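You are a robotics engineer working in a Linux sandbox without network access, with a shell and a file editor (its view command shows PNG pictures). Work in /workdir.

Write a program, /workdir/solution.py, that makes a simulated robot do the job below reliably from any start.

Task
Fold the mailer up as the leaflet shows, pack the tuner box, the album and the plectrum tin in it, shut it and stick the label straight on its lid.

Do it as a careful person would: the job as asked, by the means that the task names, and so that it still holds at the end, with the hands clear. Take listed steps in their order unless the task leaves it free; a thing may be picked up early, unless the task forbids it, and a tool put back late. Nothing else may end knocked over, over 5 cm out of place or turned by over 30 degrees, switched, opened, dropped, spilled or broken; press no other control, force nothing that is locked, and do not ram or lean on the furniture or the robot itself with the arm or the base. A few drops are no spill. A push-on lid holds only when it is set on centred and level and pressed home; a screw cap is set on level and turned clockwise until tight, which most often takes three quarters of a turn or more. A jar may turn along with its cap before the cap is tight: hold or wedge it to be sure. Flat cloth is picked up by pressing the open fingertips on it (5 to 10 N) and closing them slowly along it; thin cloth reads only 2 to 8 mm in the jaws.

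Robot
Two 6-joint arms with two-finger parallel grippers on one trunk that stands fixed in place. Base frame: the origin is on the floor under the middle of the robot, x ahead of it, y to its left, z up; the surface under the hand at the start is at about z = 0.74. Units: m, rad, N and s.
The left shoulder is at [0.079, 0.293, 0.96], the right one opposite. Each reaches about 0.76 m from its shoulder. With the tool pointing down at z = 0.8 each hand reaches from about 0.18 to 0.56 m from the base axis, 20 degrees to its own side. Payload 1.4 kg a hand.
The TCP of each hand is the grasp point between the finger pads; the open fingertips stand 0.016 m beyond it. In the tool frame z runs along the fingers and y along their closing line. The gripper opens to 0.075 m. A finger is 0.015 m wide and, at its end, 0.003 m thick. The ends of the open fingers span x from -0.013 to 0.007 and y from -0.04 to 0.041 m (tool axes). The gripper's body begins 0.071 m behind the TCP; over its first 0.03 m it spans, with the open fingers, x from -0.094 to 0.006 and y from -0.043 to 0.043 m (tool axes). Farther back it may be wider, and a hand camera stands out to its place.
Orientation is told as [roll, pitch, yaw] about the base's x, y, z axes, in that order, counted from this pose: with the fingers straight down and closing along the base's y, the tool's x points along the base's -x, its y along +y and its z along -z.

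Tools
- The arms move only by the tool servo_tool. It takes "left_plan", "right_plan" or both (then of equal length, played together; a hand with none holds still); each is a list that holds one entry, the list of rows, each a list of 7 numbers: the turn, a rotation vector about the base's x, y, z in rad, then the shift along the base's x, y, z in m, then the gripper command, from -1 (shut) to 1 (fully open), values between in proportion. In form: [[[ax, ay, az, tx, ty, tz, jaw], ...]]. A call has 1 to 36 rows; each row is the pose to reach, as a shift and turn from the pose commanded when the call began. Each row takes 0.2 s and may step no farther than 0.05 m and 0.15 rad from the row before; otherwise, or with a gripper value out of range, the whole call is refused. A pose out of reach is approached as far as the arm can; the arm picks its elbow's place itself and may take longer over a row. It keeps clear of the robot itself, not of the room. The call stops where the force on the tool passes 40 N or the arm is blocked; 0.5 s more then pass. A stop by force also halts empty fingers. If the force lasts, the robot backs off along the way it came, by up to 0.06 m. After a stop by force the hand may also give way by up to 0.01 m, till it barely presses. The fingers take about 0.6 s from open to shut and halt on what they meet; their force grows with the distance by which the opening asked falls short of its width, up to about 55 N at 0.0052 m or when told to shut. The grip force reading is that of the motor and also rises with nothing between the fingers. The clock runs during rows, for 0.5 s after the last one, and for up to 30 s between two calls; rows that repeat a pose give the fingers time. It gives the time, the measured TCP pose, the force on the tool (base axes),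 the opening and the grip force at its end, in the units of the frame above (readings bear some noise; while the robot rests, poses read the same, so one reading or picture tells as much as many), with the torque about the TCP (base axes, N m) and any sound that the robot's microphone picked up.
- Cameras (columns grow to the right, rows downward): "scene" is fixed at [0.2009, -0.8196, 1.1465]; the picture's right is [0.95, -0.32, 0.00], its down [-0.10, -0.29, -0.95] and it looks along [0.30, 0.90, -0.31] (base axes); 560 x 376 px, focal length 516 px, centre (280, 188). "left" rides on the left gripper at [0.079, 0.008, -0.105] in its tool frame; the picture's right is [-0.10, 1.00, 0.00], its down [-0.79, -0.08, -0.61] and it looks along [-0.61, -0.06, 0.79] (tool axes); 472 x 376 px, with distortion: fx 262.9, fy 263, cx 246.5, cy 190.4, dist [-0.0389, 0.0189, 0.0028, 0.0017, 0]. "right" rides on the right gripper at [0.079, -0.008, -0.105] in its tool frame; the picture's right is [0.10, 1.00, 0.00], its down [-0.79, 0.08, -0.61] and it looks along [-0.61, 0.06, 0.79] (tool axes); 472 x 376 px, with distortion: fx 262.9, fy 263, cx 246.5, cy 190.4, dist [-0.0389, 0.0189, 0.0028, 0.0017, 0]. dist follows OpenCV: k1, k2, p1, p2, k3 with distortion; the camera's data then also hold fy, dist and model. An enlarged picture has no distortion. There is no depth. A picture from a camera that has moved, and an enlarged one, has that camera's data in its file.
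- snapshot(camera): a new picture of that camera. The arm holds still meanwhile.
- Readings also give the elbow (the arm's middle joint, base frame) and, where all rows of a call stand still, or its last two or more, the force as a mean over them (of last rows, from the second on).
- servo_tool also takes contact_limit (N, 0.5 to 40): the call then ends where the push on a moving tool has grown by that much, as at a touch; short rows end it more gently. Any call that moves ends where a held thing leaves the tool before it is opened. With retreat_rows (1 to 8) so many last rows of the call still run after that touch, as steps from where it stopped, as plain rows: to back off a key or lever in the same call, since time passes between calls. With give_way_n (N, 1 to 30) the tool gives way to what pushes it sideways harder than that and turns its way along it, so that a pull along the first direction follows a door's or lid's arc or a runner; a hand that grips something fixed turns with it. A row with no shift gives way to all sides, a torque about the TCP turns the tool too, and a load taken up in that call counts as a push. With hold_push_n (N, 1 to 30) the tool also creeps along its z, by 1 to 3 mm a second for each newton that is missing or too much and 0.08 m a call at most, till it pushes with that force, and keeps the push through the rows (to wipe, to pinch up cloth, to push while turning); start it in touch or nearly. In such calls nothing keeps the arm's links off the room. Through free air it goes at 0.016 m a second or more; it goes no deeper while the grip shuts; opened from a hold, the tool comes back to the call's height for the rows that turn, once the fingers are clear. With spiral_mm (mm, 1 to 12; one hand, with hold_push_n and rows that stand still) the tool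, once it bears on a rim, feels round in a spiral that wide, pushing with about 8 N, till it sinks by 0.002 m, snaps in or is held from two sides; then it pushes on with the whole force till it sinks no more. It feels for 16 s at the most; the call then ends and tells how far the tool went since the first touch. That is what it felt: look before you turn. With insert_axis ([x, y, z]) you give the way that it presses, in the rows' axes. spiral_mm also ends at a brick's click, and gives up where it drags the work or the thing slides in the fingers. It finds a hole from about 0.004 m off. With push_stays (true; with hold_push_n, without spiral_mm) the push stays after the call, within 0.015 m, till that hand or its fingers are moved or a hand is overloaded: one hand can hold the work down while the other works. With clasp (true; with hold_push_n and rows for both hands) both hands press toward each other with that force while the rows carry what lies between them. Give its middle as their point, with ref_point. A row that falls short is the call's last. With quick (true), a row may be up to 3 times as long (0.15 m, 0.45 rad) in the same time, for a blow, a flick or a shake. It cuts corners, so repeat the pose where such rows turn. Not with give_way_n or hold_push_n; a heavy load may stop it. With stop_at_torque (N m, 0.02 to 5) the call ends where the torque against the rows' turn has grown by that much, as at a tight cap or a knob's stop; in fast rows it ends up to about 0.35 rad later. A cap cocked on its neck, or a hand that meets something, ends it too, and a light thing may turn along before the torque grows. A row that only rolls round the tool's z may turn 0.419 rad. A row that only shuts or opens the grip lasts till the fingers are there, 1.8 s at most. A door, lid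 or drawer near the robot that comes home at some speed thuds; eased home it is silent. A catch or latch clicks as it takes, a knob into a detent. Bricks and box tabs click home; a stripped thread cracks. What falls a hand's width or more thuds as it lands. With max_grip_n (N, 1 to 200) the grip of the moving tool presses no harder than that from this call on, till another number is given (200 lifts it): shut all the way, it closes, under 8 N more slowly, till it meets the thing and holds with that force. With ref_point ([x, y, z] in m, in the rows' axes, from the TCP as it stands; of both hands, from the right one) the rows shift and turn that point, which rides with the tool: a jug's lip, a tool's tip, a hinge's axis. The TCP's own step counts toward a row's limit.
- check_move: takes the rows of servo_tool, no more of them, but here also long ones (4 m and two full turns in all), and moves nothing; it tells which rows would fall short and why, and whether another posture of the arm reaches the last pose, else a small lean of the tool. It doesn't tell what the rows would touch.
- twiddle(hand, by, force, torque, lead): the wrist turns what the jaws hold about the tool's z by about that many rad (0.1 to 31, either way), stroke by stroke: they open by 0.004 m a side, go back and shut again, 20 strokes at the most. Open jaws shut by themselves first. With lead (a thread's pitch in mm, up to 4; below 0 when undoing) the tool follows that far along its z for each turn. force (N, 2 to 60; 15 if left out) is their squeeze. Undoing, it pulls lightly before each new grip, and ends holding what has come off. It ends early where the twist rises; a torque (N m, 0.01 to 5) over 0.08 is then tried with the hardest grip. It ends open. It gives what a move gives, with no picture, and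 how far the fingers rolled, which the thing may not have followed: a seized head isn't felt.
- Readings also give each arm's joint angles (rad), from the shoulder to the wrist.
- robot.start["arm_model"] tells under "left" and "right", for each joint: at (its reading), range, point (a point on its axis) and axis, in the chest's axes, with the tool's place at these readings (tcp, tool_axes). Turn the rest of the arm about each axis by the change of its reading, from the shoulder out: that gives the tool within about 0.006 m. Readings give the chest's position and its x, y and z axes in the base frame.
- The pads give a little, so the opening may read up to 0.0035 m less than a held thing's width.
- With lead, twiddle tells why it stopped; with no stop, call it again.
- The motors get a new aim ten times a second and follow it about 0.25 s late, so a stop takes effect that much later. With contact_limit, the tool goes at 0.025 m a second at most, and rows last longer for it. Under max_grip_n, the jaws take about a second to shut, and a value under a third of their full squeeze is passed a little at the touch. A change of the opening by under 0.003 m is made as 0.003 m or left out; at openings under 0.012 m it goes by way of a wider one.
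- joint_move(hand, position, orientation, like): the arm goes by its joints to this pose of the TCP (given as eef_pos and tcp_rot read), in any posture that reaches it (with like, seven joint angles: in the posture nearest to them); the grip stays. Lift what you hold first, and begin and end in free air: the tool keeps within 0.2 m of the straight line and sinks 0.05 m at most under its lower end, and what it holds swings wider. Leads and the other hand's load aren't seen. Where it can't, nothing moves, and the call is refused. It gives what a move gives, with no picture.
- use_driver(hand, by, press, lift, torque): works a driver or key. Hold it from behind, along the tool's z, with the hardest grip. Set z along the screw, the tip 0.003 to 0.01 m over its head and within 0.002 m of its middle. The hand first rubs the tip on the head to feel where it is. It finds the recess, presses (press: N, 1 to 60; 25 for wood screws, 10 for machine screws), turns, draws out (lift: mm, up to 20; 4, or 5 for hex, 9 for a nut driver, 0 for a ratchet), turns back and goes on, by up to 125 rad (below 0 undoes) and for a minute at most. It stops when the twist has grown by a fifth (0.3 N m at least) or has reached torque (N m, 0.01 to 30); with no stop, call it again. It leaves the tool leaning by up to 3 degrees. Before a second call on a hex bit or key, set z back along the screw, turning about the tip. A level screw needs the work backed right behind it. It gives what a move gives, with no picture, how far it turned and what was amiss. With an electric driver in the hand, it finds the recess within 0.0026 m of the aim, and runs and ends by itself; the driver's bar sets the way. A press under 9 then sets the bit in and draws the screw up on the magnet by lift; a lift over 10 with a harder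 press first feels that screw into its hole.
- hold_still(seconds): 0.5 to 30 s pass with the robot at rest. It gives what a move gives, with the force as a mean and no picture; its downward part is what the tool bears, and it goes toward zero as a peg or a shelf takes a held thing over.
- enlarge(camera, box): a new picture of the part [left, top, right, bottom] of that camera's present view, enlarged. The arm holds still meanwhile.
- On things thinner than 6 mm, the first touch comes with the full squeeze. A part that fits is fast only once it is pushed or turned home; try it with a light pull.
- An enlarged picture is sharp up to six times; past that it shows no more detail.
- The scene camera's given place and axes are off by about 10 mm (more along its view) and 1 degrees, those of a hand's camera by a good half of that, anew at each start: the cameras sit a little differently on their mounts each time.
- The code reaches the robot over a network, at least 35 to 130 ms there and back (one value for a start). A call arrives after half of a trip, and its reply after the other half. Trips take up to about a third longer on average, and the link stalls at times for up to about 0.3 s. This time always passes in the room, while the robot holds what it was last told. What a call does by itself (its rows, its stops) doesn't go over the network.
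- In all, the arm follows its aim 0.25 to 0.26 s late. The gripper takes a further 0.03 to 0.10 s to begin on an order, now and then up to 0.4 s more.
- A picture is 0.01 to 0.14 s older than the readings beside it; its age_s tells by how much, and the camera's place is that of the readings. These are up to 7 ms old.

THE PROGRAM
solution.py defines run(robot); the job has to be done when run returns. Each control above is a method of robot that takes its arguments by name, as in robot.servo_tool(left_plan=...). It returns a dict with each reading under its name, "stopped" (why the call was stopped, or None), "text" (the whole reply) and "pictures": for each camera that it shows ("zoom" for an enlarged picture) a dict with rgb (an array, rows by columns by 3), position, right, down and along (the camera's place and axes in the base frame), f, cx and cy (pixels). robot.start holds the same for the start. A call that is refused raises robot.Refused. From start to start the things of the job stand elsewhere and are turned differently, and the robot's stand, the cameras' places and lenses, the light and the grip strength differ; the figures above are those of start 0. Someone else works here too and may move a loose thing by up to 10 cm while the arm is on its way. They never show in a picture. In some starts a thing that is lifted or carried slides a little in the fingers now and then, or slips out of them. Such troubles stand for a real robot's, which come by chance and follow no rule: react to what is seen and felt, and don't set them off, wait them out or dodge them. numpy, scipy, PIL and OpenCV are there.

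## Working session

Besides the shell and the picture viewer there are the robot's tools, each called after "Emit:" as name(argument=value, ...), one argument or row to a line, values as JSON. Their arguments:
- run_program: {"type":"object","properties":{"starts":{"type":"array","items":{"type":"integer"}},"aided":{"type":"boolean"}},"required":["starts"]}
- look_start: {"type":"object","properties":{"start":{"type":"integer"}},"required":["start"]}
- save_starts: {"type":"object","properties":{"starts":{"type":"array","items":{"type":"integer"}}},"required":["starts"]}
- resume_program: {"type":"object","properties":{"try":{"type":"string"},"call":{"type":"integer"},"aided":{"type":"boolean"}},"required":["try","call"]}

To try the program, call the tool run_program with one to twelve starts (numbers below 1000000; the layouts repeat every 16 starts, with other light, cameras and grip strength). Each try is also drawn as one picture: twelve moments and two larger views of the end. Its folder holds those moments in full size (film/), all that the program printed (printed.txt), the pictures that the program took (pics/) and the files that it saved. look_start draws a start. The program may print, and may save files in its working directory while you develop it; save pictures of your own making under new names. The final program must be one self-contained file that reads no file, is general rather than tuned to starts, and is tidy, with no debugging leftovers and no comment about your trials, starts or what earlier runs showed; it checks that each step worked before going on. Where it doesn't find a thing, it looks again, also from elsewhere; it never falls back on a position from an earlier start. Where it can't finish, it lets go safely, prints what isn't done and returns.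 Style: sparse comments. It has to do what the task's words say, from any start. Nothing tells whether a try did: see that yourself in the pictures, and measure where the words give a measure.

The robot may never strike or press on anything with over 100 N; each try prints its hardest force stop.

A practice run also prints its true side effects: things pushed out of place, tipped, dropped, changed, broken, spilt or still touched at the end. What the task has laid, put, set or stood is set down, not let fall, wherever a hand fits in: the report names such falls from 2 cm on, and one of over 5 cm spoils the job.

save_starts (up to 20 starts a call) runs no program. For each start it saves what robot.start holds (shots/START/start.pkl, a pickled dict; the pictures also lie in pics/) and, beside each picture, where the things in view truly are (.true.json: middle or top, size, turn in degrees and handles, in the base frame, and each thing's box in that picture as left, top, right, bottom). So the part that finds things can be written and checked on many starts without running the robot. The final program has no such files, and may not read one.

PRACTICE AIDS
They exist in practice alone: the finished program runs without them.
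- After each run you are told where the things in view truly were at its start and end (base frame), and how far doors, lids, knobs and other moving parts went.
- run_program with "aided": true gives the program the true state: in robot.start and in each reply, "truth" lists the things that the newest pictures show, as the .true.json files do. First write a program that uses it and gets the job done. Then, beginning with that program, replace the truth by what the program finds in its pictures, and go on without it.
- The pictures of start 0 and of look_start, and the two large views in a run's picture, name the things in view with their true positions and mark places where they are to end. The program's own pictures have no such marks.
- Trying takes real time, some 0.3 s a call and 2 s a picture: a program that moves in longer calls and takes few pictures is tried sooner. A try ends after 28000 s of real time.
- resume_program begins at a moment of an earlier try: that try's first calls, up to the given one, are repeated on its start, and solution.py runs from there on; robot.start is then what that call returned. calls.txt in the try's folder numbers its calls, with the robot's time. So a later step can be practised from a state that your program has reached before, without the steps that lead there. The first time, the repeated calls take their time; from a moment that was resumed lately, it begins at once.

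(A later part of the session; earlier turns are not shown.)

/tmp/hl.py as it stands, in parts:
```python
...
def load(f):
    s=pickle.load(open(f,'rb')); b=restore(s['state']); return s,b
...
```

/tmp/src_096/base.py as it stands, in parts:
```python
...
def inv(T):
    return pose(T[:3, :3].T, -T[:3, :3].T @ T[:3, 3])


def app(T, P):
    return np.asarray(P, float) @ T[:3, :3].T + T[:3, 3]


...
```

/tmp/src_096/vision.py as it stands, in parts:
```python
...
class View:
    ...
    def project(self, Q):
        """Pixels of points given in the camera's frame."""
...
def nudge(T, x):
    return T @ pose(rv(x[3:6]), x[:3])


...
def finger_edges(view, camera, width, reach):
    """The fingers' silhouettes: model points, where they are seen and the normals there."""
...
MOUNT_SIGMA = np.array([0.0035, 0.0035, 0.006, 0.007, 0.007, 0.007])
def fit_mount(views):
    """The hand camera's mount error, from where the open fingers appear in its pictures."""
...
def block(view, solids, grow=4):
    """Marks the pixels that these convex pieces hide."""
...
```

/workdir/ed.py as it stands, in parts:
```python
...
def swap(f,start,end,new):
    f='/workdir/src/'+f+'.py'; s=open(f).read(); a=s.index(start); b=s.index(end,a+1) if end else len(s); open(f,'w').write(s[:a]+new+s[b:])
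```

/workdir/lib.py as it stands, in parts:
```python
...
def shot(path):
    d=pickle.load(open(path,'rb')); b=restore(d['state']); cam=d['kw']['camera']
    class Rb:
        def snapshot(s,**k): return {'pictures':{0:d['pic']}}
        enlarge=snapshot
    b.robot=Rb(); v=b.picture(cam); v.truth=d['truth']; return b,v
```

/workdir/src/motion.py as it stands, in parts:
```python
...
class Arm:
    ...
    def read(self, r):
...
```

```bash
cd /workdir; cat src/label.py src/main.py; cat mk.sh exp/all.py
```

```text
ROOT = pose(np.c_[Z, -X, -Y], [0, 0, 0])  # the pinched label in the hand: x along it, z out of its face
SAG_HELD = 0.2  # rad by which its far end hangs down
LID = 0.0655  # height of the shut lid
FIELD = np.array([0.002, -0.02])  # where on the lid the leaflet has the label


class Label(Table):
    """Taking the label off its feeder and sticking it on the lid."""

    def peel_plan(self, arm):
        R = self.label[:3, :3] @ rv(Y * 35 * D)
        keys = (-0.04, 0.01, 0.026), (0, 0, 0.026), (0.005, 0.014, 0), (0.011, 0.028, 0), (0.02, 0.05, 0), (0.035, 0.08, 0), (0.035, 0.12, 0), (0.035, 0.16, 0)
        aims = [Aim(app(self.label, [NIP - LABEL[0] / 2 + x, 0, z]), leans=[(-Y, R[:, 2], 25), (Z, R[:, 0], 15)], opening=opening,
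                    things=self.things(["feeder"]), other=self.occupied(self.other(arm))) for x, z, opening in keys]
        return self.plan(arm, [aims], 2)

    def peel(self, arm):
        """Pinches the label's free end, rising as it tilts between the pads, and peels it off its backing."""
        self.seek_label()
        plan = self.peel_plan(arm)
        self.travel(arm, plan.Q[0], 0.026)
        self.settle(arm)
        view = self.picture(arm.name)
        seen, share = fit_label([view], self.label)
        require(share > 0.45 and gap(seen, self.label)[0] < 0.02, "the label has moved")
        # This slanting view tells the label's direction well, but not its distance.
        ray = unit((self.label - view.T)[:3, 3])
        seen = shift(seen, ray * (ray @ (self.label - seen)[:3, 3] + 0.002 * self.pinches))
        self.pinches += 1
        plan.poses = [seen @ inv(self.label) @ T for T in plan.poses]
        self.follow(plan, (0, 1), 0.004)
        self.settle(arm)
        self.follow(plan, [2], 0.003)
        self.move({arm: Way()}, hold=3)
        self.follow(plan, range(3, 8), 0.004)
        self.peeled = True

    def lay_plan(self, arm, root, sag, pitches):
        """Sets the label's far end down first and lets the rest down behind it."""
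        far, u, choices = self.spot(FIELD[0] + LABEL[0] / 2 - 0.002, FIELD[1], LID), self.way(1, 0), []
        for p in np.array(pitches) * D:
            leans = [(root[:3, 1], self.way(0, 1), 60), (root[:3, 0], u * np.cos(p) - Z * np.sin(p), 12), (root[:3, 0], u, 1.5)]
            hang, aims = (p + 0.8 * sag, p + sag), []
            for slopes, up in ((hang, 0.025), (hang, 0), ((0.8 * p, 0.7 * p), 0), ((0.57 * p, 0.35 * p), 0), ((0.33 * p, 0), 0), ((0, 0), 0.001)):
                reach, drop = bent(LABEL[0] - NIP, [p, *slopes])
                aims.append(Aim(far - reach * u + (drop + up) * Z, root[:3, 3], leans, things=self.things(), other=self.occupied(self.other(arm))))
            choices.append(aims)
        plan = self.plan(arm, choices, 2)
        plan.pitch = pitches[plan.choice]
        return plan

    def see_held_label(self, arm, root, sag):
        """How the label sits in the hand and hangs, as seen together with the mailer."""
        points = [self.spot(u, v, z) for u in (-0.07, 0.07) for v in (-0.11, 0.11) for z in (0, 0.17)]
        views = [v for v in (self.zoom(c, points, 0.01) for c in (self.other(arm).name, "scene")) if v]
        fit = Fit(views, self.M, self.angles, self.locked)
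        fit.refine((14, 9, 5, 3, 3), {}, 0.001)
        if fit.share < 0.4:
            fit = self.look(0.016)
            views = fit.views
        self.M = fit.M
        for k, view in enumerate(views):
            view.T = inv(fit.camera(k))

        def refit(root, sag, reaches):
            x, share = fit_rim(views, [v.im[..., 2] for v in views], lambda x: app(arm.at @ nudge(root, x), hanging(sag + x[6])),
                               (0.008, 0.005, 0.003, 0.04, 0.1, 0.08, 0.15), reaches)
            return nudge(root, x), sag + x[6], share
        return max((refit(*start, reaches) for start in ((root, sag), (ROOT, SAG_HELD)) for reaches in ((20, 12, 7, 4, 3), (7, 4, 3))), key=lambda r: r[2])

    def stick_label(self):
        helper, arm = self.left, self.right
        self.park(helper)
        if not self.peeled:
            self.peel(arm)
        root, sag = ROOT, SAG_HELD
        plan = self.lay_plan(arm, root, sag, (35, 45, 55))
        self.travel(arm, arm.chain.ik(shift(plan.poses[0], 0.03 * Z), plan.Q[0])[0], 0.0, 0.05)
        self.watch(helper, self.spot(0.02, -0.02, 0.1), self.way(-0.45, -0.55, -0.7), 0.25)
        for _ in range(3):
            root, sag, share = self.see_held_label(arm, root, sag)
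            self.peeled = share > 0.3
            require(self.peeled, "the label isn't in the hand")
            plan = self.lay_plan(arm, root, sag, [plan.pitch])
            self.follow(plan, [0])
            self.settle(arm)
        for T in plan.poses[1:]:
            self.move({arm: Way(T, speed=0.003)})
            self.settle(arm, tries=1)
        hold = self.dab_plan(helper, [(FIELD[0] + 0.01, FIELD[1] + 0.005)], 0.0, 10, (-0.3, -0.5))
        self.travel(helper, hold.Q[0], 0.0)
        self.land(helper, hold.poses[1])
        self.move({helper: Way(push=-10 * Z)})
        self.move({arm: Way(opening=0.016)}, hold=2)
        self.peeled = False
        self.move({arm: [Way(shift(arm.goal, -back * self.way(1, 0) - down * Z), speed=0.003)
                         for back, down in ((0.006, 0.003), (0.012, 0.006), (0.02, 0.008), (0.03, 0.008), (0.04, 0.005), (0.047, -0.015))]})
        self.let_up(hold)
        self.park(helper, arm)

    def dab_plan(self, arm, spots, opening, force, lean):
        choices, things, other = [], self.things(["lid", "tuck"]), self.occupied(self.other(arm))
        for s in (-1, 1):
            leans, aims = [(Z, self.way(*lean, -1), 2), (Y * s, self.way(0, 1), 20 if opening else 0)], []
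            for p in spots:
                aims += [Aim(self.spot(*p, LID + 0.025), leans=leans, opening=opening, other=other),
                         Aim(self.spot(*p, LID), leans=leans, opening=opening, push=-force * Z, things=things, other=other)]
            choices.append(aims)
        return self.plan(arm, choices, 8)

    def dab(self, arm, spots, opening, force):
        """Presses on the lid with the fingertips, at one spot after another; gives how far it stood proud."""
        plan = self.dab_plan(arm, spots, opening, force, (0.1, -0.2 * arm.side))
        poses = self.approach(plan)
        for above, down in zip(poses[::2], poses[1::2]):
            self.move({arm: [Way(above), Way(shift(down, -0.003 * Z), speed=0.005), Way(push=-force * Z)]}, hold=2)
            proud = (arm.at - down)[2, 3]
            self.move({arm: [Way(push=NO_PUSH), Way(above, speed=0.01)]})
        DEV('proud', proud * 1000)
        return proud

    def smooth_label(self):
        self.look()
        for opening in (0.016, 0.054):
            self.dab(self.right, [FIELD + [u, 0] for u in (0, 0.022, 0.044, -0.022, -0.044)], opening, 8)
        self.park(self.right)


def run(robot):
    job = Job(robot)
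    steps = job.steps()
    for k, (_, step, *args) in enumerate(steps):
        trouble = job.attempt(step, *args)
        if trouble:
            job.peeled = False
            job.attempt(job.let_go)
            print("Stopped because %s. Not done: %s." % (trouble, ", ".join(s[0] for s in steps[k:])))
            return
    print("The mailer is packed, shut and labelled.")
#!/bin/bash
# mk.sh exp.py [runs/NNN_startS/name.state]
cd /workdir; cat $(cat srcs) $1 > solution.py
if [ -n "$2" ]; then python3 -c "
import base64,zlib,pickle,sys
d=open('$2','rb').read(); print('STATE=',repr(base64.b64encode(zlib.compress(d)).decode())); print('resume at call',pickle.loads(d)['n'],file=sys.stderr)" >> solution.py; fi
python3 -m py_compile /workdir/solution.py
def run(robot):
    drive(robot)
```

```bash
cd /workdir; grep -h " r goal" runs/097_start71/trace.txt | awk '$1>150' | grep "push \[ *2.5" | python3 -c "
import sys,re
for l in sys.stdin:
    print(re.sub(r'\s+',' ',re.sub(r'(cmd|push) \[[^]]*\]','',l))[:200])" | awk 'NR%2==0'; for r in 095 096; do grep -h " r goal" runs/${r}_start71/trace.txt | grep "push \[ *2.5" | tail -1 | cut -c1-250; head -1 runs/${r}_start71/log.txt; done; python3 - <<'E'
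exec(open('/workdir/lib.py').read())
for r in ('095','096','097'):
    d=pickle.load(open('/workdir/runs/%s_start71/s03.state'%r,'rb')); print(r,(d['arms']['right']['zero']/D).round(2),d['arms']['right']['mount'].round(4))
E
```

```text
165 r goal [-96.5 -59.2 4.8] at [-94.9 -56.6 6.2] F [-3.2 -1. 20.3] w 0.0735 q [ 58.3 42.4 101. 42.6 95.9 -27.2] {'box': [4.1, -4.2, -0.7, 0.0]} 
197 r goal [-95.6 -58.8 4.7] at [-94. -55.7 5.9] F [-3.9 -0.6 18.9] w 0.0741 q [ 58.2 42.2 101.1 42.1 95.7 -27.7] {'front': 0.8, 'box': [5.2, -5.0, -0.1, 0.0]} 
227 r goal [-96.1 -56.8 5.6] at [-94. -51.7 7.2] F [-1. -0. 17.6] w 0.0139 q [ 57.9 42.7 99.6 43. 94.6 -29.1] {'box': [3.9, -5.7, -0.4, 0.0]} 
240 r goal [-99.4 -61.5 4.9] at [-97.2 -58.1 6. ] F [-3.8 0.4 18.7] w 0.0714 q [ 59.5 41.3 103.1 41.4 96.1 -26.8] {'box': [3.3, -5.2, -0.3, 0.0]} 
265 r goal [-95.6 -57.8 4.5] at [-94.1 -55.2 5.8] F [-3.7 -1.1 18.4] w 0.0743 q [ 59.3 41.5 102.5 41.3 95.9 -26.7] {'box': [4.6, -4.9, -0.5, 0.0]} 
304 r goal [-96. -60.3 4.8] at [-100.7 -58.7 6.7] F [-4.1 -0.1 20.8] w 0.0615 q [ 59.3 41.6 102.4 42.7 94.9 -26.8] {'front': 1.2, 'box': [4.1, -5.3, -0.6, 0.0]} 
317 r goal [-93.1 -58.8 5.4] at [-91. -52.8 7. ] F [-0.2 -0.2 15.8] w 0.0126 q [ 57.1 42.5 99.9 42.6 94.6 -30.7] {'box': [5.1, -3.7, -0.1, 0.0]} 
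330 r goal [-96.2 -60.6 4.6] at [-94.6 -57.4 6. ] F [-3.6 0.6 18.9] w 0.0741 q [ 59. 41.8 102.2 41.7 96.4 -28.3] {'box': [4.0, -5.0, -0.3, 0.0]} 
360 r goal [-94.8 -57.5 5.9] at [-92.8 -51.7 7.4] F [-1.6 -0.1 15.8] w 0.0113 q [ 58.1 42.2 100.6 42.5 94.7 -30.1] {'box': [4.4, -3.9, -0.6, 0.0]} 
373 r goal [-100.7 -63.2 4.9] at [-97.4 -60.2 6. ] F [-1.9 0.3 18.5] w 0.0697 q [ 60.3 40.7 104.4 41. 96.5 -27.4] {'box': [4.2, -4.8, -0.7, 0.0]} 
405 r goal [-96.9 -61.8 5. ] at [-95. -59.4 6.3] F [-3.7 1.4 20.7] w 0.0733 q [ 59.8 40.7 104.1 41. 96.1 -27.7] {'box': [4.3, -4.7, -0.7, 0.0]} 
430 r goal [-96. -57.2 5.7] at [-94. -51.5 6.9] F [-0.1 -0.9 17.1] w 0.0162 q [ 59.5 41.3 102.3 41.7 94.6 -29. ] {'box': [4.4, -3.3, -0.8, 0.0]} 
443 r goal [-101.1 -62.6 5.1] at [-99.2 -59.1 6. ] F [-3.2 0.4 19.4] w 0.0657 q [ 61.3 40. 105.7 40.3 96.1 -25.8] {'box': [4.4, -4.5, -0.8, 0.0]} 
484 r goal [-98.1 -63.9 4.7] at [-95.5 -60.5 5.8] F [-3.3 2. 21.3] w 0.071 q [ 61. 39.7 106.1 39.8 96.2 -27.2] {'box': [5.1, -4.7, -0.9, 0.0]} 
514 r goal [-97.8 -60.9 4.9] at [-95.6 -57.3 6.1] F [-3.3 0.8 19.6] w 0.0716 q [ 60.7 39.7 105.7 39.8 95.4 -27.3] {'box': [4.7, -4.2, -1.1, 0.0]} 
544 r goal [-97.4 -62.6 5. ] at [-95.5 -59.3 6.3] F [-2.9 1.1 20.3] w 0.0729 q [ 60.6 39.6 106. 39.8 95.4 -28.2] {'box': [4.2, -4.2, -0.3, 0.0]} 
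572 r goal [-95.8 -58.2 5.6] at [-93.9 -52.4 7. ] F [-1.3 -0.4 15.5] w 0.0113 q [ 60.3 40. 104.6 40.3 94.3 -29.3] {'box': [4.8, -2.6, -0.3, 0.0]} 
598 r goal [-96.3 -62.2 4.7] at [-94.2 -59.6 6.1] F [-3.5 1.4 19.8] w 0.0735 q [ 60.3 39.6 106.1 39.7 95.8 -28.7] {'box': [5.3, -4.2, -0.1, 0.0]} 
636 r goal [-94.9 -56.5 5.8] at [-93. -50.9 6.8] F [-1.7 0.6 17. ] w 0.0202 q [ 59.6 39.2 105.9 38.9 93.8 -30.5] {'fear_r': 0.8, 'box': [5.0, -1.3, -0.2, 0.0]} 
674 r goal [-93.3 -61.1 5.2] at [-92.5 -54.7 7. ] F [-0.7 0.2 15.1] w 0.0 q [ 58.5 38.7 106.6 38. 93.9 -33.3] {'box': [6.1, -6.0, -0.8, 0.0]} 
167 r goal [-94.6 -56.8   3. ] at [-93.4 -54.6   4.3] cmd [-107.2  -27.2  -41.2] push [  2.5  -0.  -20. ] F [-4.7 -1.7 20. ] w 0.0697 q [ 57.9  42.7 100.7  42.3  95.4 -27.8] {'box': [1.5, 0.9, -0.6, 0.0]}
== 1 find the blank | call 30 t 50 | (0.357 -0.152 -17)
163 r goal [-95.7 -57.8   2.4] at [-94.6 -54.8   3.7] cmd [-108.8  -28.8  -41.1] push [  2.5  -0.  -20. ] F [-2.1 -1.2 20.9] w 0.067 q [ 58.5  42.9 100.5  42.2  95.4 -27.4] {'box': [1.6, -2.1, -0.6, 0.0]}
== 1 find the blank | call 30 t 50 | (0.357 -0.152 -17)
095 [-1.53 -0.42  0.68  1.47  2.31 -0.84] [ 0.01 -0.01 -0.    0.    0.    0.  ]
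096 [-1.45 -0.2   0.47  1.52  2.38 -1.42] [ 0.01 -0.01 -0.    0.   -0.    0.01]
097 [-1.05 -1.61  2.74  0.73  2.84  4.02] [-0.01 -0.    0.   -0.    0.06 -0.05]
```

```bash
cd /workdir; grep -n "def fit_mount" -B32 -A32 src/vision.py; python3 - <<'E'
exec(open('/workdir/lib.py').read())
import glob
for f in sorted(glob.glob('/workdir/runs/09[0567]_start*/s01.state'),key=lambda f:(int(f.split('start')[1].split('/')[0]),f)):
    d=pickle.load(open(f,'rb')); print(f.split('/')[3].ljust(13),*['%s %s %s'%(h[0],(a['mount'][:3]*1000).round().astype(int),(a['mount'][3:]/D).round(1)) for h,a in d['arms'].items()],sep='   ')
E
```

```text
247-            best = score[i, j], pose(R, [x[i + n, 0], y[0, j + n], TABLE])
248-    return best[1]
249-
250-
251-FINGER_OUTLINE = np.array([[5.6, 18.5, -54], [5.3, 7.8, -27.7], [5, 3.3, -0.6], [5, 0.5, 0], [-7.3, 0.5, 0], [-32.7, 1.2, -30]]) / 1000
252-
253-
254-def finger_edges(view, camera, width, reach):
255-    """The fingers' silhouettes: model points, where they are seen and the normals there."""
256-    P, along = [], []
257-    for s in (-1, 1):
258-        W = (FINGER_OUTLINE + [0, width / 2, 0]) * [1, s, 1]
259-        for a, b, n in zip(W, W[1:], (10, 12, 2, 4, 14)):
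260-            P.append(a + (b - a) * ((np.arange(n) + 0.5) / n)[:, None])
261-            along.append(np.tile(unit(b - a) * s, (n, 1)))
262-    P, along, C = np.vstack(P), np.vstack(along), inv(camera)
263-    px = view.project(app(C, P))
264-    t = view.project(app(C, P + 1e-4 * along)) - px
265-    normal = np.c_[-t[:, 1], t[:, 0]] / np.linalg.norm(t, axis=1)[:, None]
266-    s = np.arange(-reach - 1.5, reach + 1.51, 0.5)
267-    y = view.sample(view.im.mean(2), px[:, None] + s[None, :, None] * normal[:, None])
268-    slope = y[:, 4:] - y[:, :-4]
269-    slope, s = slope * (slope > 0.25 * y[:, 4:]), s[2:-2]
270-    i, k = np.arange(len(px)), np.clip(slope.argmax(1), 1, len(s) - 2)
271-    a, b, c = slope[i, k - 1], slope[i, k], slope[i, k + 1]
272-    sub = np.clip(0.25 * (c - a) / np.maximum(2 * b - a - c, 1e-6), -0.5, 0.5)
273-    return P[b > 8], (px + (s[k] + sub)[:, None] * normal)[b > 8], normal[b > 8]
274-
275-
276-MOUNT_SIGMA = np.array([0.0035, 0.0035, 0.006, 0.007, 0.007, 0.007])
277-
278-
279:def fit_mount(views):
280-    """The hand camera's mount error, from where the open fingers appear in its pictures."""
281-    x = np.zeros(6)
282-    for reach in (16, 10, 5, 3, 2):
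283-        found = [(v, *finger_edges(v, nudge(v.on_hand, x), v.width, reach)) for v in views]
284-
285-        def res(x):
286-            e = [np.sum((v.project(app(inv(nudge(v.on_hand, x)), P)) - seen) * n, 1) for v, P, seen, n in found]
287-            return np.r_[np.concatenate(e) * 2 / np.sqrt(len(views)), x / MOUNT_SIGMA]
288-        x = least_squares(res, x, loss="cauchy", f_scale=reach / 2.5, x_scale=MOUNT_SIGMA).x
289-    return x
290-
291-
292-def block(view, solids, grow=4):
293-    """Marks the pixels that these convex pieces hide."""
294-    mask = np.zeros_like(view.blocked)
295-    for S in solids:
296-        Q = app(inv(view.T), S)
297-        Q = Q[Q[:, 2] > 0.02]
298-        if len(Q) > 2:
299-            cv2.fillConvexPoly(mask, cv2.convexHull(np.clip(view.project(Q), -3000, 3000).astype(np.int32)), 1)
300-    view.blocked |= cv2.dilate(mask, np.ones((2 * grow + 1,) * 2, np.uint8))
090_start48     l [  0   2 -14] [-0.3  0.2 -0.4]   r [-3  5  5] [ 0.3  0.6 -0.9]
090_start50     l [-6 -3  1] [0.3 0.6 0. ]   r [-2  2  3] [-0.   0.1 -0.4]
090_start51     l [-2  1 -3] [-0.  -0.5  0.4]   r [ 5 -4 -3] [0.  0.5 0.1]
090_start52     l [ 1  2 -2] [ 0.  -1.   0.4]   r [-2  1  1] [ 0.2  0.6 -0.6]
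090_start53     l [  1   4 -11] [-0.7  0.5  0.3]   r [-2 -1 -4] [-0.2 -0.1 -0.1]
090_start55     l [-6 -2 -2] [ 0.3 -0.2 -0.6]   r [-3  4 -2] [ 0.1 -1.   0. ]
090_start56     l [0 8 4] [-0.3  0.1  0.5]   r [-1  0 -9] [-0.3  0.1 -0.3]
095_start56     l [0 8 3] [-0.3 -0.2  0.8]   r [-1  0 -8] [-0.2 -0.  -0. ]
090_start57     l [-5  7 -9] [-0.2  0.4 -0.1]   r [ 3 -2 -2] [ 0.7 -0.2 -0.2]
090_start58     l [ -1   2 -14] [ 0.3 -0.4  0.2]   r [ 2  6 -2] [ 0.6  0.5 -0.2]
090_start59     l [-2 -5  4] [-0.3 -1.  -0. ]   r [ -2   6 -10] [ 0.4 -0.2 -0. ]
095_start59     l [-2 -5  4] [-0.5 -0.8 -0.1]   r [ -3   6 -10] [ 0.4 -0.1 -0.2]
090_start60     l [-2  0 -3] [ 0.3 -1.   0.4]   r [ 5  2 -3] [ 0.1 -0.9  0.3]
090_start61     l [-5 -2  5] [-0.  -1.1  0.3]   r [1 4 1] [ 0.4  0.1 -0. ]
095_start65     l [1 1 8] [-0.1  0.3  0.1]   r [ 1 -7  4] [-0.5  0.4  0. ]
097_start65     l [2 1 6] [-0.   0.2  0.2]   r [ 2 -7  4] [-0.5  0.3  0.1]
095_start66     l [-7  0 -2] [ 0.2  1.7 -0.1]   r [ 5 -1  4] [ 0.4 -0.3 -0.7]
095_start67     l [-4 -1 11] [-0.1 -0.3  0.5]   r [-5  2 -5] [-0.2  0.1  0.2]
095_start68     l [ 2  4 -2] [0.6 0.2 0.2]   r [ 3 -4 -2] [ 0.2  0.6 -0.1]
095_start69     l [  1   0 -11] [-0.  -0.7  1. ]   r [ -1   1 -10] [-0.1 -0.4  0.2]
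095_start70     l [ 2  5 -3] [-0.2 -0.3 -0.3]   r [ 0 -4  3] [ 0.5  0.1 -0. ]
096_start70     l [ 1  6 -3] [-0.1 -0.2 -0.3]   r [ 0 -4  4] [ 0.6  0.  -0.1]
097_start70     l [ 2  6 -3] [-0.2 -0.3 -0.3]   r [ 0 -4  3] [ 0.6  0.1 -0.1]
095_start71     l [ 4 -1  9] [ 0.2  0.1 -0.1]   r [  7 -10  -3] [0.  0.2 0.2]
096_start71     l [ 4 -1  9] [ 0.3  0.3 -0.1]   r [  9 -10  -3] [ 0.  -0.   0.6]
097_start71     l [ 6 -2 10] [0.2 0.1 0. ]   r [-7 -4  1] [-0.1  3.7 -3.1]
095_start77     l [2 0 2] [-0.2 -0.  -0.2]   r [ 1 -1 -7] [-0.1 -0.2 -0. ]
095_start78     l [  2   7 -11] [ 0.   0.7 -0.5]   r [-1 -2 -5] [ 0.   0.2 -0.4]
095_start79     l [-1  5 -4] [ 0.7 -0.4  0.6]   r [ 3 -1  1] [0.2 0.2 0.1]
096_start79     l [-1  6 -3] [ 0.8 -0.4  0.1]   r [3 0 1] [0.3 0.1 0.2]
096_start80     l [-3  6 -7] [ 0.3 -0.2 -0.1]   r [ 0  4 -7] [-0.6  0.  -0.3]
097_start80     l [-3  7 -8] [ 0.2 -0.2 -0.2]   r [ 0  3 -6] [-0.7  0.  -0.4]
096_start84     l [-6 10  1] [-0.  -0.   0.2]   r [-3  2 -4] [ 0.1 -0.5 -0. ]
096_start86     l [-3 -1  3] [-0.3 -0.1 -0. ]   r [  0  -1 -10] [ 0.  -0.2 -0.3]
096_start87     l [-2  5 -3] [-0.2 -0.1 -0.1]   r [ 1  4 10] [0.6 0.1 0. ]
097_start87     l [0 4 2] [-0.1 -0.4  0.2]   r [ 1  4 10] [0.7 0.  0.2]
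096_start89     l [-4  3 -9] [ 0.3 -0.   1. ]   r [-2 -1  3] [-0.2  0.   0.2]
096_start90     l [ -3   0 -10] [0.1 0.1 0.8]   r [-3 -6  1] [ 0.3  0.1 -0.2]
096_start91     l [-1  3  3] [-0.1 -0.4 -0.2]   r [  0   3 -14] [-0.3 -0.1 -0.7]
096_start92     l [ 0  3 10] [0.2 0.3 0.2]   r [ 2  1 -2] [ 0.5 -0.5 -0.3]
096_start95     l [ 5  1 -8] [-0.2  0.1  0.3]   r [ 1 -3 -8] [ 0.3  0.1 -0.3]
097_start95     l [ 5  1 -9] [-0.3  0.1  0.4]   r [ 2 -3 -8] [ 0.3 -0.   0.1]
097_start107    l [ 0  0 -9] [-0.3 -0.1 -0.8]   r [-1 -1 -3] [ 0.2  0.3 -0.1]
097_start109    l [-4  2  9] [-0.1  0.5 -0.3]   r [-2  4 -5] [-0.2 -0.2 -0.9]
```

```bash
cd /workdir; cp -r src /tmp/src_097; cat ed.py lib.py; python3 - <<'E'
exec(open('/workdir/ed.py').read())
swap('vision','def fit_mount(views):','def block(view','''def fit_mount(views):
    """The hand camera's mount error, from where the open fingers appear in its pictures."""
    def descend(x, reaches):
        for reach in reaches:
            found = [(v, *finger_edges(v, nudge(v.on_hand, x), v.width, reach)) for v in views]

            def misses(x):
                return np.concatenate([np.sum((v.project(app(inv(nudge(v.on_hand, x)), P)) - seen) * n, 1) for v, P, seen, n in found])
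            x = least_squares(lambda x: np.r_[misses(x) * 2 / np.sqrt(len(views)), x / MOUNT_SIGMA], x,
                              loss="cauchy", f_scale=reach / 2.5, x_scale=MOUNT_SIGMA).x
        return np.exp(-misses(x) ** 2).sum() / len(views) - 0.2 * np.sum((x / MOUNT_SIGMA) ** 2), x
    fits = [descend(np.zeros(6), (16, 10, 5, 3, 2))]
    fits += [descend(np.r_[a, b, np.zeros(4)], (8, 5, 3, 2)) for a in (-0.006, 0, 0.006) for b in (-0.006, 0, 0.006)]
    return max(fits, key=lambda f: f[0])[1]


''')
E
sed -n '/^def fit_mount/,/^def block/p' src/vision.py | tail -8; ls runs/097_start71 | head -20
```

```text
def sub(f,a,b,n=1):
    f='/workdir/src/'+f+'.py'; s=open(f).read(); assert a in s,(f,a); open(f,'w').write(s.replace(a,b) if n==0 else s.replace(a,b,n))
def swap(f,start,end,new):
    f='/workdir/src/'+f+'.py'; s=open(f).read(); a=s.index(start); b=s.index(end,a+1) if end else len(s); open(f,'w').write(s[:a]+new+s[b:])
import pickle,glob,os,sys,json,time
for _n in open('/workdir/srcs').read().split(): exec(open('/workdir/'+_n).read())
np.set_printoptions(suppress=True,linewidth=200,precision=2)
def log(*a): print(*a)
def draw(view,C,angles,sc=1):
    im=cv2.resize(view.rgb[:,:,::-1],None,fx=sc,fy=sc,interpolation=cv2.INTER_CUBIC)
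    n,at,px,nm=visible_edges(view,frames(C,angles))
    for p in px: cv2.circle(im,tuple(np.round((p+0.5)*sc-0.5).astype(int).tolist()),1,(255,0,0),-1)
    return im
def mont(ims,cols,out='/workdir/pics/m.png'):
    H=max(i.shape[0] for i in ims);W=max(i.shape[1] for i in ims)
    M=np.zeros((H*((len(ims)+cols-1)//cols),W*cols,3),np.uint8)
    for k,i in enumerate(ims): M[k//cols*H:k//cols*H+i.shape[0],k%cols*W:k%cols*W+i.shape[1]]=i
    cv2.imwrite(out,M)
def sketch(items,M,views=('top','side','front'),S=900,W=400,H=380,label=''):
    """items: list of ('arm',arm,q,width) / ('box',M,angles) / ('pts',P)"""
    out=[]
    for vw in views:
        A={'top':np.array([[0,-1,0],[-1,0,0]]),'side':np.array([[1,0,0],[0,0,-1]]),'front':np.array([[0,-1,0],[0,0,-1]])}[vw]
        c={'top':[0.04,0,0],'side':[0.03,0,0.16],'front':[0,0,0.16]}[vw]
        im=np.full((H,W,3),255,np.uint8)
        px=lambda P:np.round(((app(inv(M),P)-c)@A.T*S+[W/2,H/2])*16).astype(np.int32)
        for it in items:
            if it[0]=='box':
                for n,T in panel_poses(it[2]).items():
                    o=PANELS[n][3]; cv2.polylines(im,[px(app(it[1]@T,np.c_[o,0*o[:,0]+MID]))],True,(0,140,200),1,cv2.LINE_AA,4)
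            elif it[0]=='pts':
                for p in px(it[1]): cv2.circle(im,tuple((p//16).tolist()),0,(90,90,90),-1)
            else:
                h,l=it[1].solids(it[2],it[3])
                for s in h+l[2:]: cv2.polylines(im,[cv2.convexHull(px(s))],True,(200,0,0) if it[1].side>0 else (0,130,0),1,cv2.LINE_AA,4)
        cv2.putText(im,label,(3,14),0,0.45,(0,0,0)); cv2.rectangle(im,(0,0),(W-1,H-1),(150,150,150)); out.append(im)
    return out
def offline(start=3):
    class Rb: pass
    r=Rb(); r.start=pickle.load(open(f'/workdir/shots/{start}/start.pkl','rb'))
    return globals().get('Job',World)(r)
def pshow(p,M):
    for a,T,c,q in zip(p.aims,p.poses,p.costs,p.Q):
        R=M[:3,:3].T@T[:3,:3]
        print('  at',(app(inv(M),a.at)*1000).round(0),'z',R[:,2],'x',R[:,0],'cost %.1f'%c,'q',(q/D).round(0))
def shot(path):
    d=pickle.load(open(path,'rb')); b=restore(d['state']); cam=d['kw']['camera']
    class Rb:
        def snapshot(s,**k): return {'pictures':{0:d['pic']}}
        enlarge=snapshot
    b.robot=Rb(); v=b.picture(cam); v.truth=d['truth']; return b,v
                              loss="cauchy", f_scale=reach / 2.5, x_scale=MOUNT_SIGMA).x
        return np.exp(-misses(x) ** 2).sum() / len(views) - 0.2 * np.sum((x / MOUNT_SIGMA) ** 2), x
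    fits = [descend(np.zeros(6), (16, 10, 5, 3, 2))]
    fits += [descend(np.r_[a, b, np.zeros(4)], (8, 5, 3, 2)) for a in (-0.006, 0, 0.006) for b in (-0.006, 0, 0.006)]
    return max(fits, key=lambda f: f[0])[1]


def block(view, solids, grow=4):
calls.txt
film
film.png
log.txt
pics
printed.txt
s01.state
s02.state
s03.state
shot0003.pkl
shot0006.pkl
shot0009.pkl
shot0011.pkl
shot0013.pkl
shot0015.pkl
shot0017.pkl
shot0020.pkl
shot0022.pkl
shot0024.pkl
shot0026.pkl
```

```bash
cd /workdir; cat > /tmp/mo.py <<'E'
exec(open('/workdir/lib.py').read())
src=open('/workdir/src/vision.py').read()
s=src[src.index('def fit_mount'):src.index('def block(view')].replace('def fit_mount','def fm').replace('return max(fits, key=lambda f: f[0])[1]','return fits'); exec(s)
for d in sys.argv[1:]:
    V={'left':[],'right':[]}
    for f in sorted(glob.glob('/workdir/runs/%s/shot00[0-2]*.pkl'%d)):
        k=pickle.load(open(f,'rb'))
        if k['kw']['camera'] in V and 'box' not in k['kw']: V[k['kw']['camera']].append(shot(f)[1])
    o=d.ljust(13)
    for h in V:
        t=time.time(); F=fm(V[h]); b=max(F,key=lambda f:f[0]); far=[f[0] for f in F if np.abs(f[1]-b[1])[:2].max()>0.003]
        o+=' | %s n%d %s %s sc %.0f first %.0f other %.0f %.0fs'%(h[0],len(V[h]),(b[1][:3]*1000).round().astype(int),(b[1][3:]/D).round(1),b[0],F[0][0],max(far+[0]),time.time()-t)
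    print(o,flush=True)
E
python3 /tmp/mo.py 097_start71 096_start71 097_start87 096_start87 095_start66 097_start109 097_start107 > /tmp/o1 & python3 /tmp/mo.py 096_start84 090_start57 090_start48 095_start78 096_start91 097_start65 096_start90 > /tmp/o2; wait; cat /tmp/o1 /tmp/o2
```

```text
097_start71   | l n6 [ 3 -2 10] [0.3 1.1 0.1] sc 34 first 34 other 0 3s | r n6 [  7 -10  -3] [ 0.   0.2 -0. ] sc 35 first -176 other 10 3s
096_start71   | l n6 [3 0 8] [ 0.7  1.  -0.2] sc 23 first 22 other 11 2s | r n6 [ 9 -9 -3] [ 0.1 -0.1  0.6] sc 29 first 29 other 0 2s
097_start87   | l n6 [-3  3  2] [-0.3  0.6  0.3] sc 30 first 30 other 0 2s | r n6 [ 1  3 10] [0.3 0.2 0.2] sc 36 first 36 other 30 2s
096_start87   | l n6 [-2  6 -3] [ 0.2  0.  -0. ] sc 24 first 24 other 0 2s | r n6 [1 4 9] [ 0.3  0.2 -0. ] sc 36 first 36 other 12 2s
095_start66   | l n6 [-2  1 -4] [-0.   0.2  1.1] sc 20 first 10 other 13 2s | r n6 [8 0 3] [ 1.  -1.4 -1.1] sc 18 first 16 other 11 2s
097_start109  | l n6 [-7  1  9] [-0.3  1.7  0.1] sc 22 first 21 other 10 2s | r n6 [-1  4 -4] [ 0.  -0.  -0.1] sc 26 first 24 other 0 2s
097_start107  | l n5 [-2 -3 -6] [-0.   0.  -0.2] sc 32 first 17 other 21 2s | r n6 [ 2 -1 -3] [ 0.2 -1.  -0.3] sc 24 first 22 other 0 2s
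096_start84   | l n6 [-4  7  6] [ 0.1 -0.   0.9] sc 20 first 17 other 17 2s | r n6 [-1  2 -4] [-0.  -1.2 -0.1] sc 27 first 27 other 0 2s
090_start57   | l n6 [-5  8 -9] [ 0.2  0.5 -0.1] sc 33 first 33 other 0 2s | r n6 [ 6 -3 -2] [ 0.3 -1.5 -0.4] sc 28 first 28 other 18 2s
090_start48   | l n6 [  0   3 -14] [-0.1  0.2 -0.3] sc 34 first 34 other 10 2s | r n6 [-2  4  3] [-0.3  0.  -0.7] sc 26 first 20 other 0 2s
095_start78   | l n6 [  0   7 -11] [ 0.1  1.8 -0.4] sc 22 first 22 other 0 2s | r n6 [-1 -2 -5] [ 0.   0.  -0.4] sc 33 first 33 other 21 2s
096_start91   | l n5 [-2  3  3] [-0.1  0.3 -0.1] sc 33 first 33 other 16 2s | r n6 [  4   4 -13] [-0.  -1.9 -0.4] sc 16 first 16 other 0 2s
097_start65   | l n6 [2 1 6] [-0.1  0.2  0.2] sc 30 first 30 other 11 2s | r n6 [ 2 -6  4] [-0.3  0.  -0. ] sc 33 first 33 other 29 2s
096_start90   | l n6 [ -3  -1 -10] [-0.2  0.3  0.9] sc 23 first 23 other 21 2s | r n6 [-4 -6  1] [ 0.4  0.1 -0.1] sc 24 first 23 other 16 2s
```

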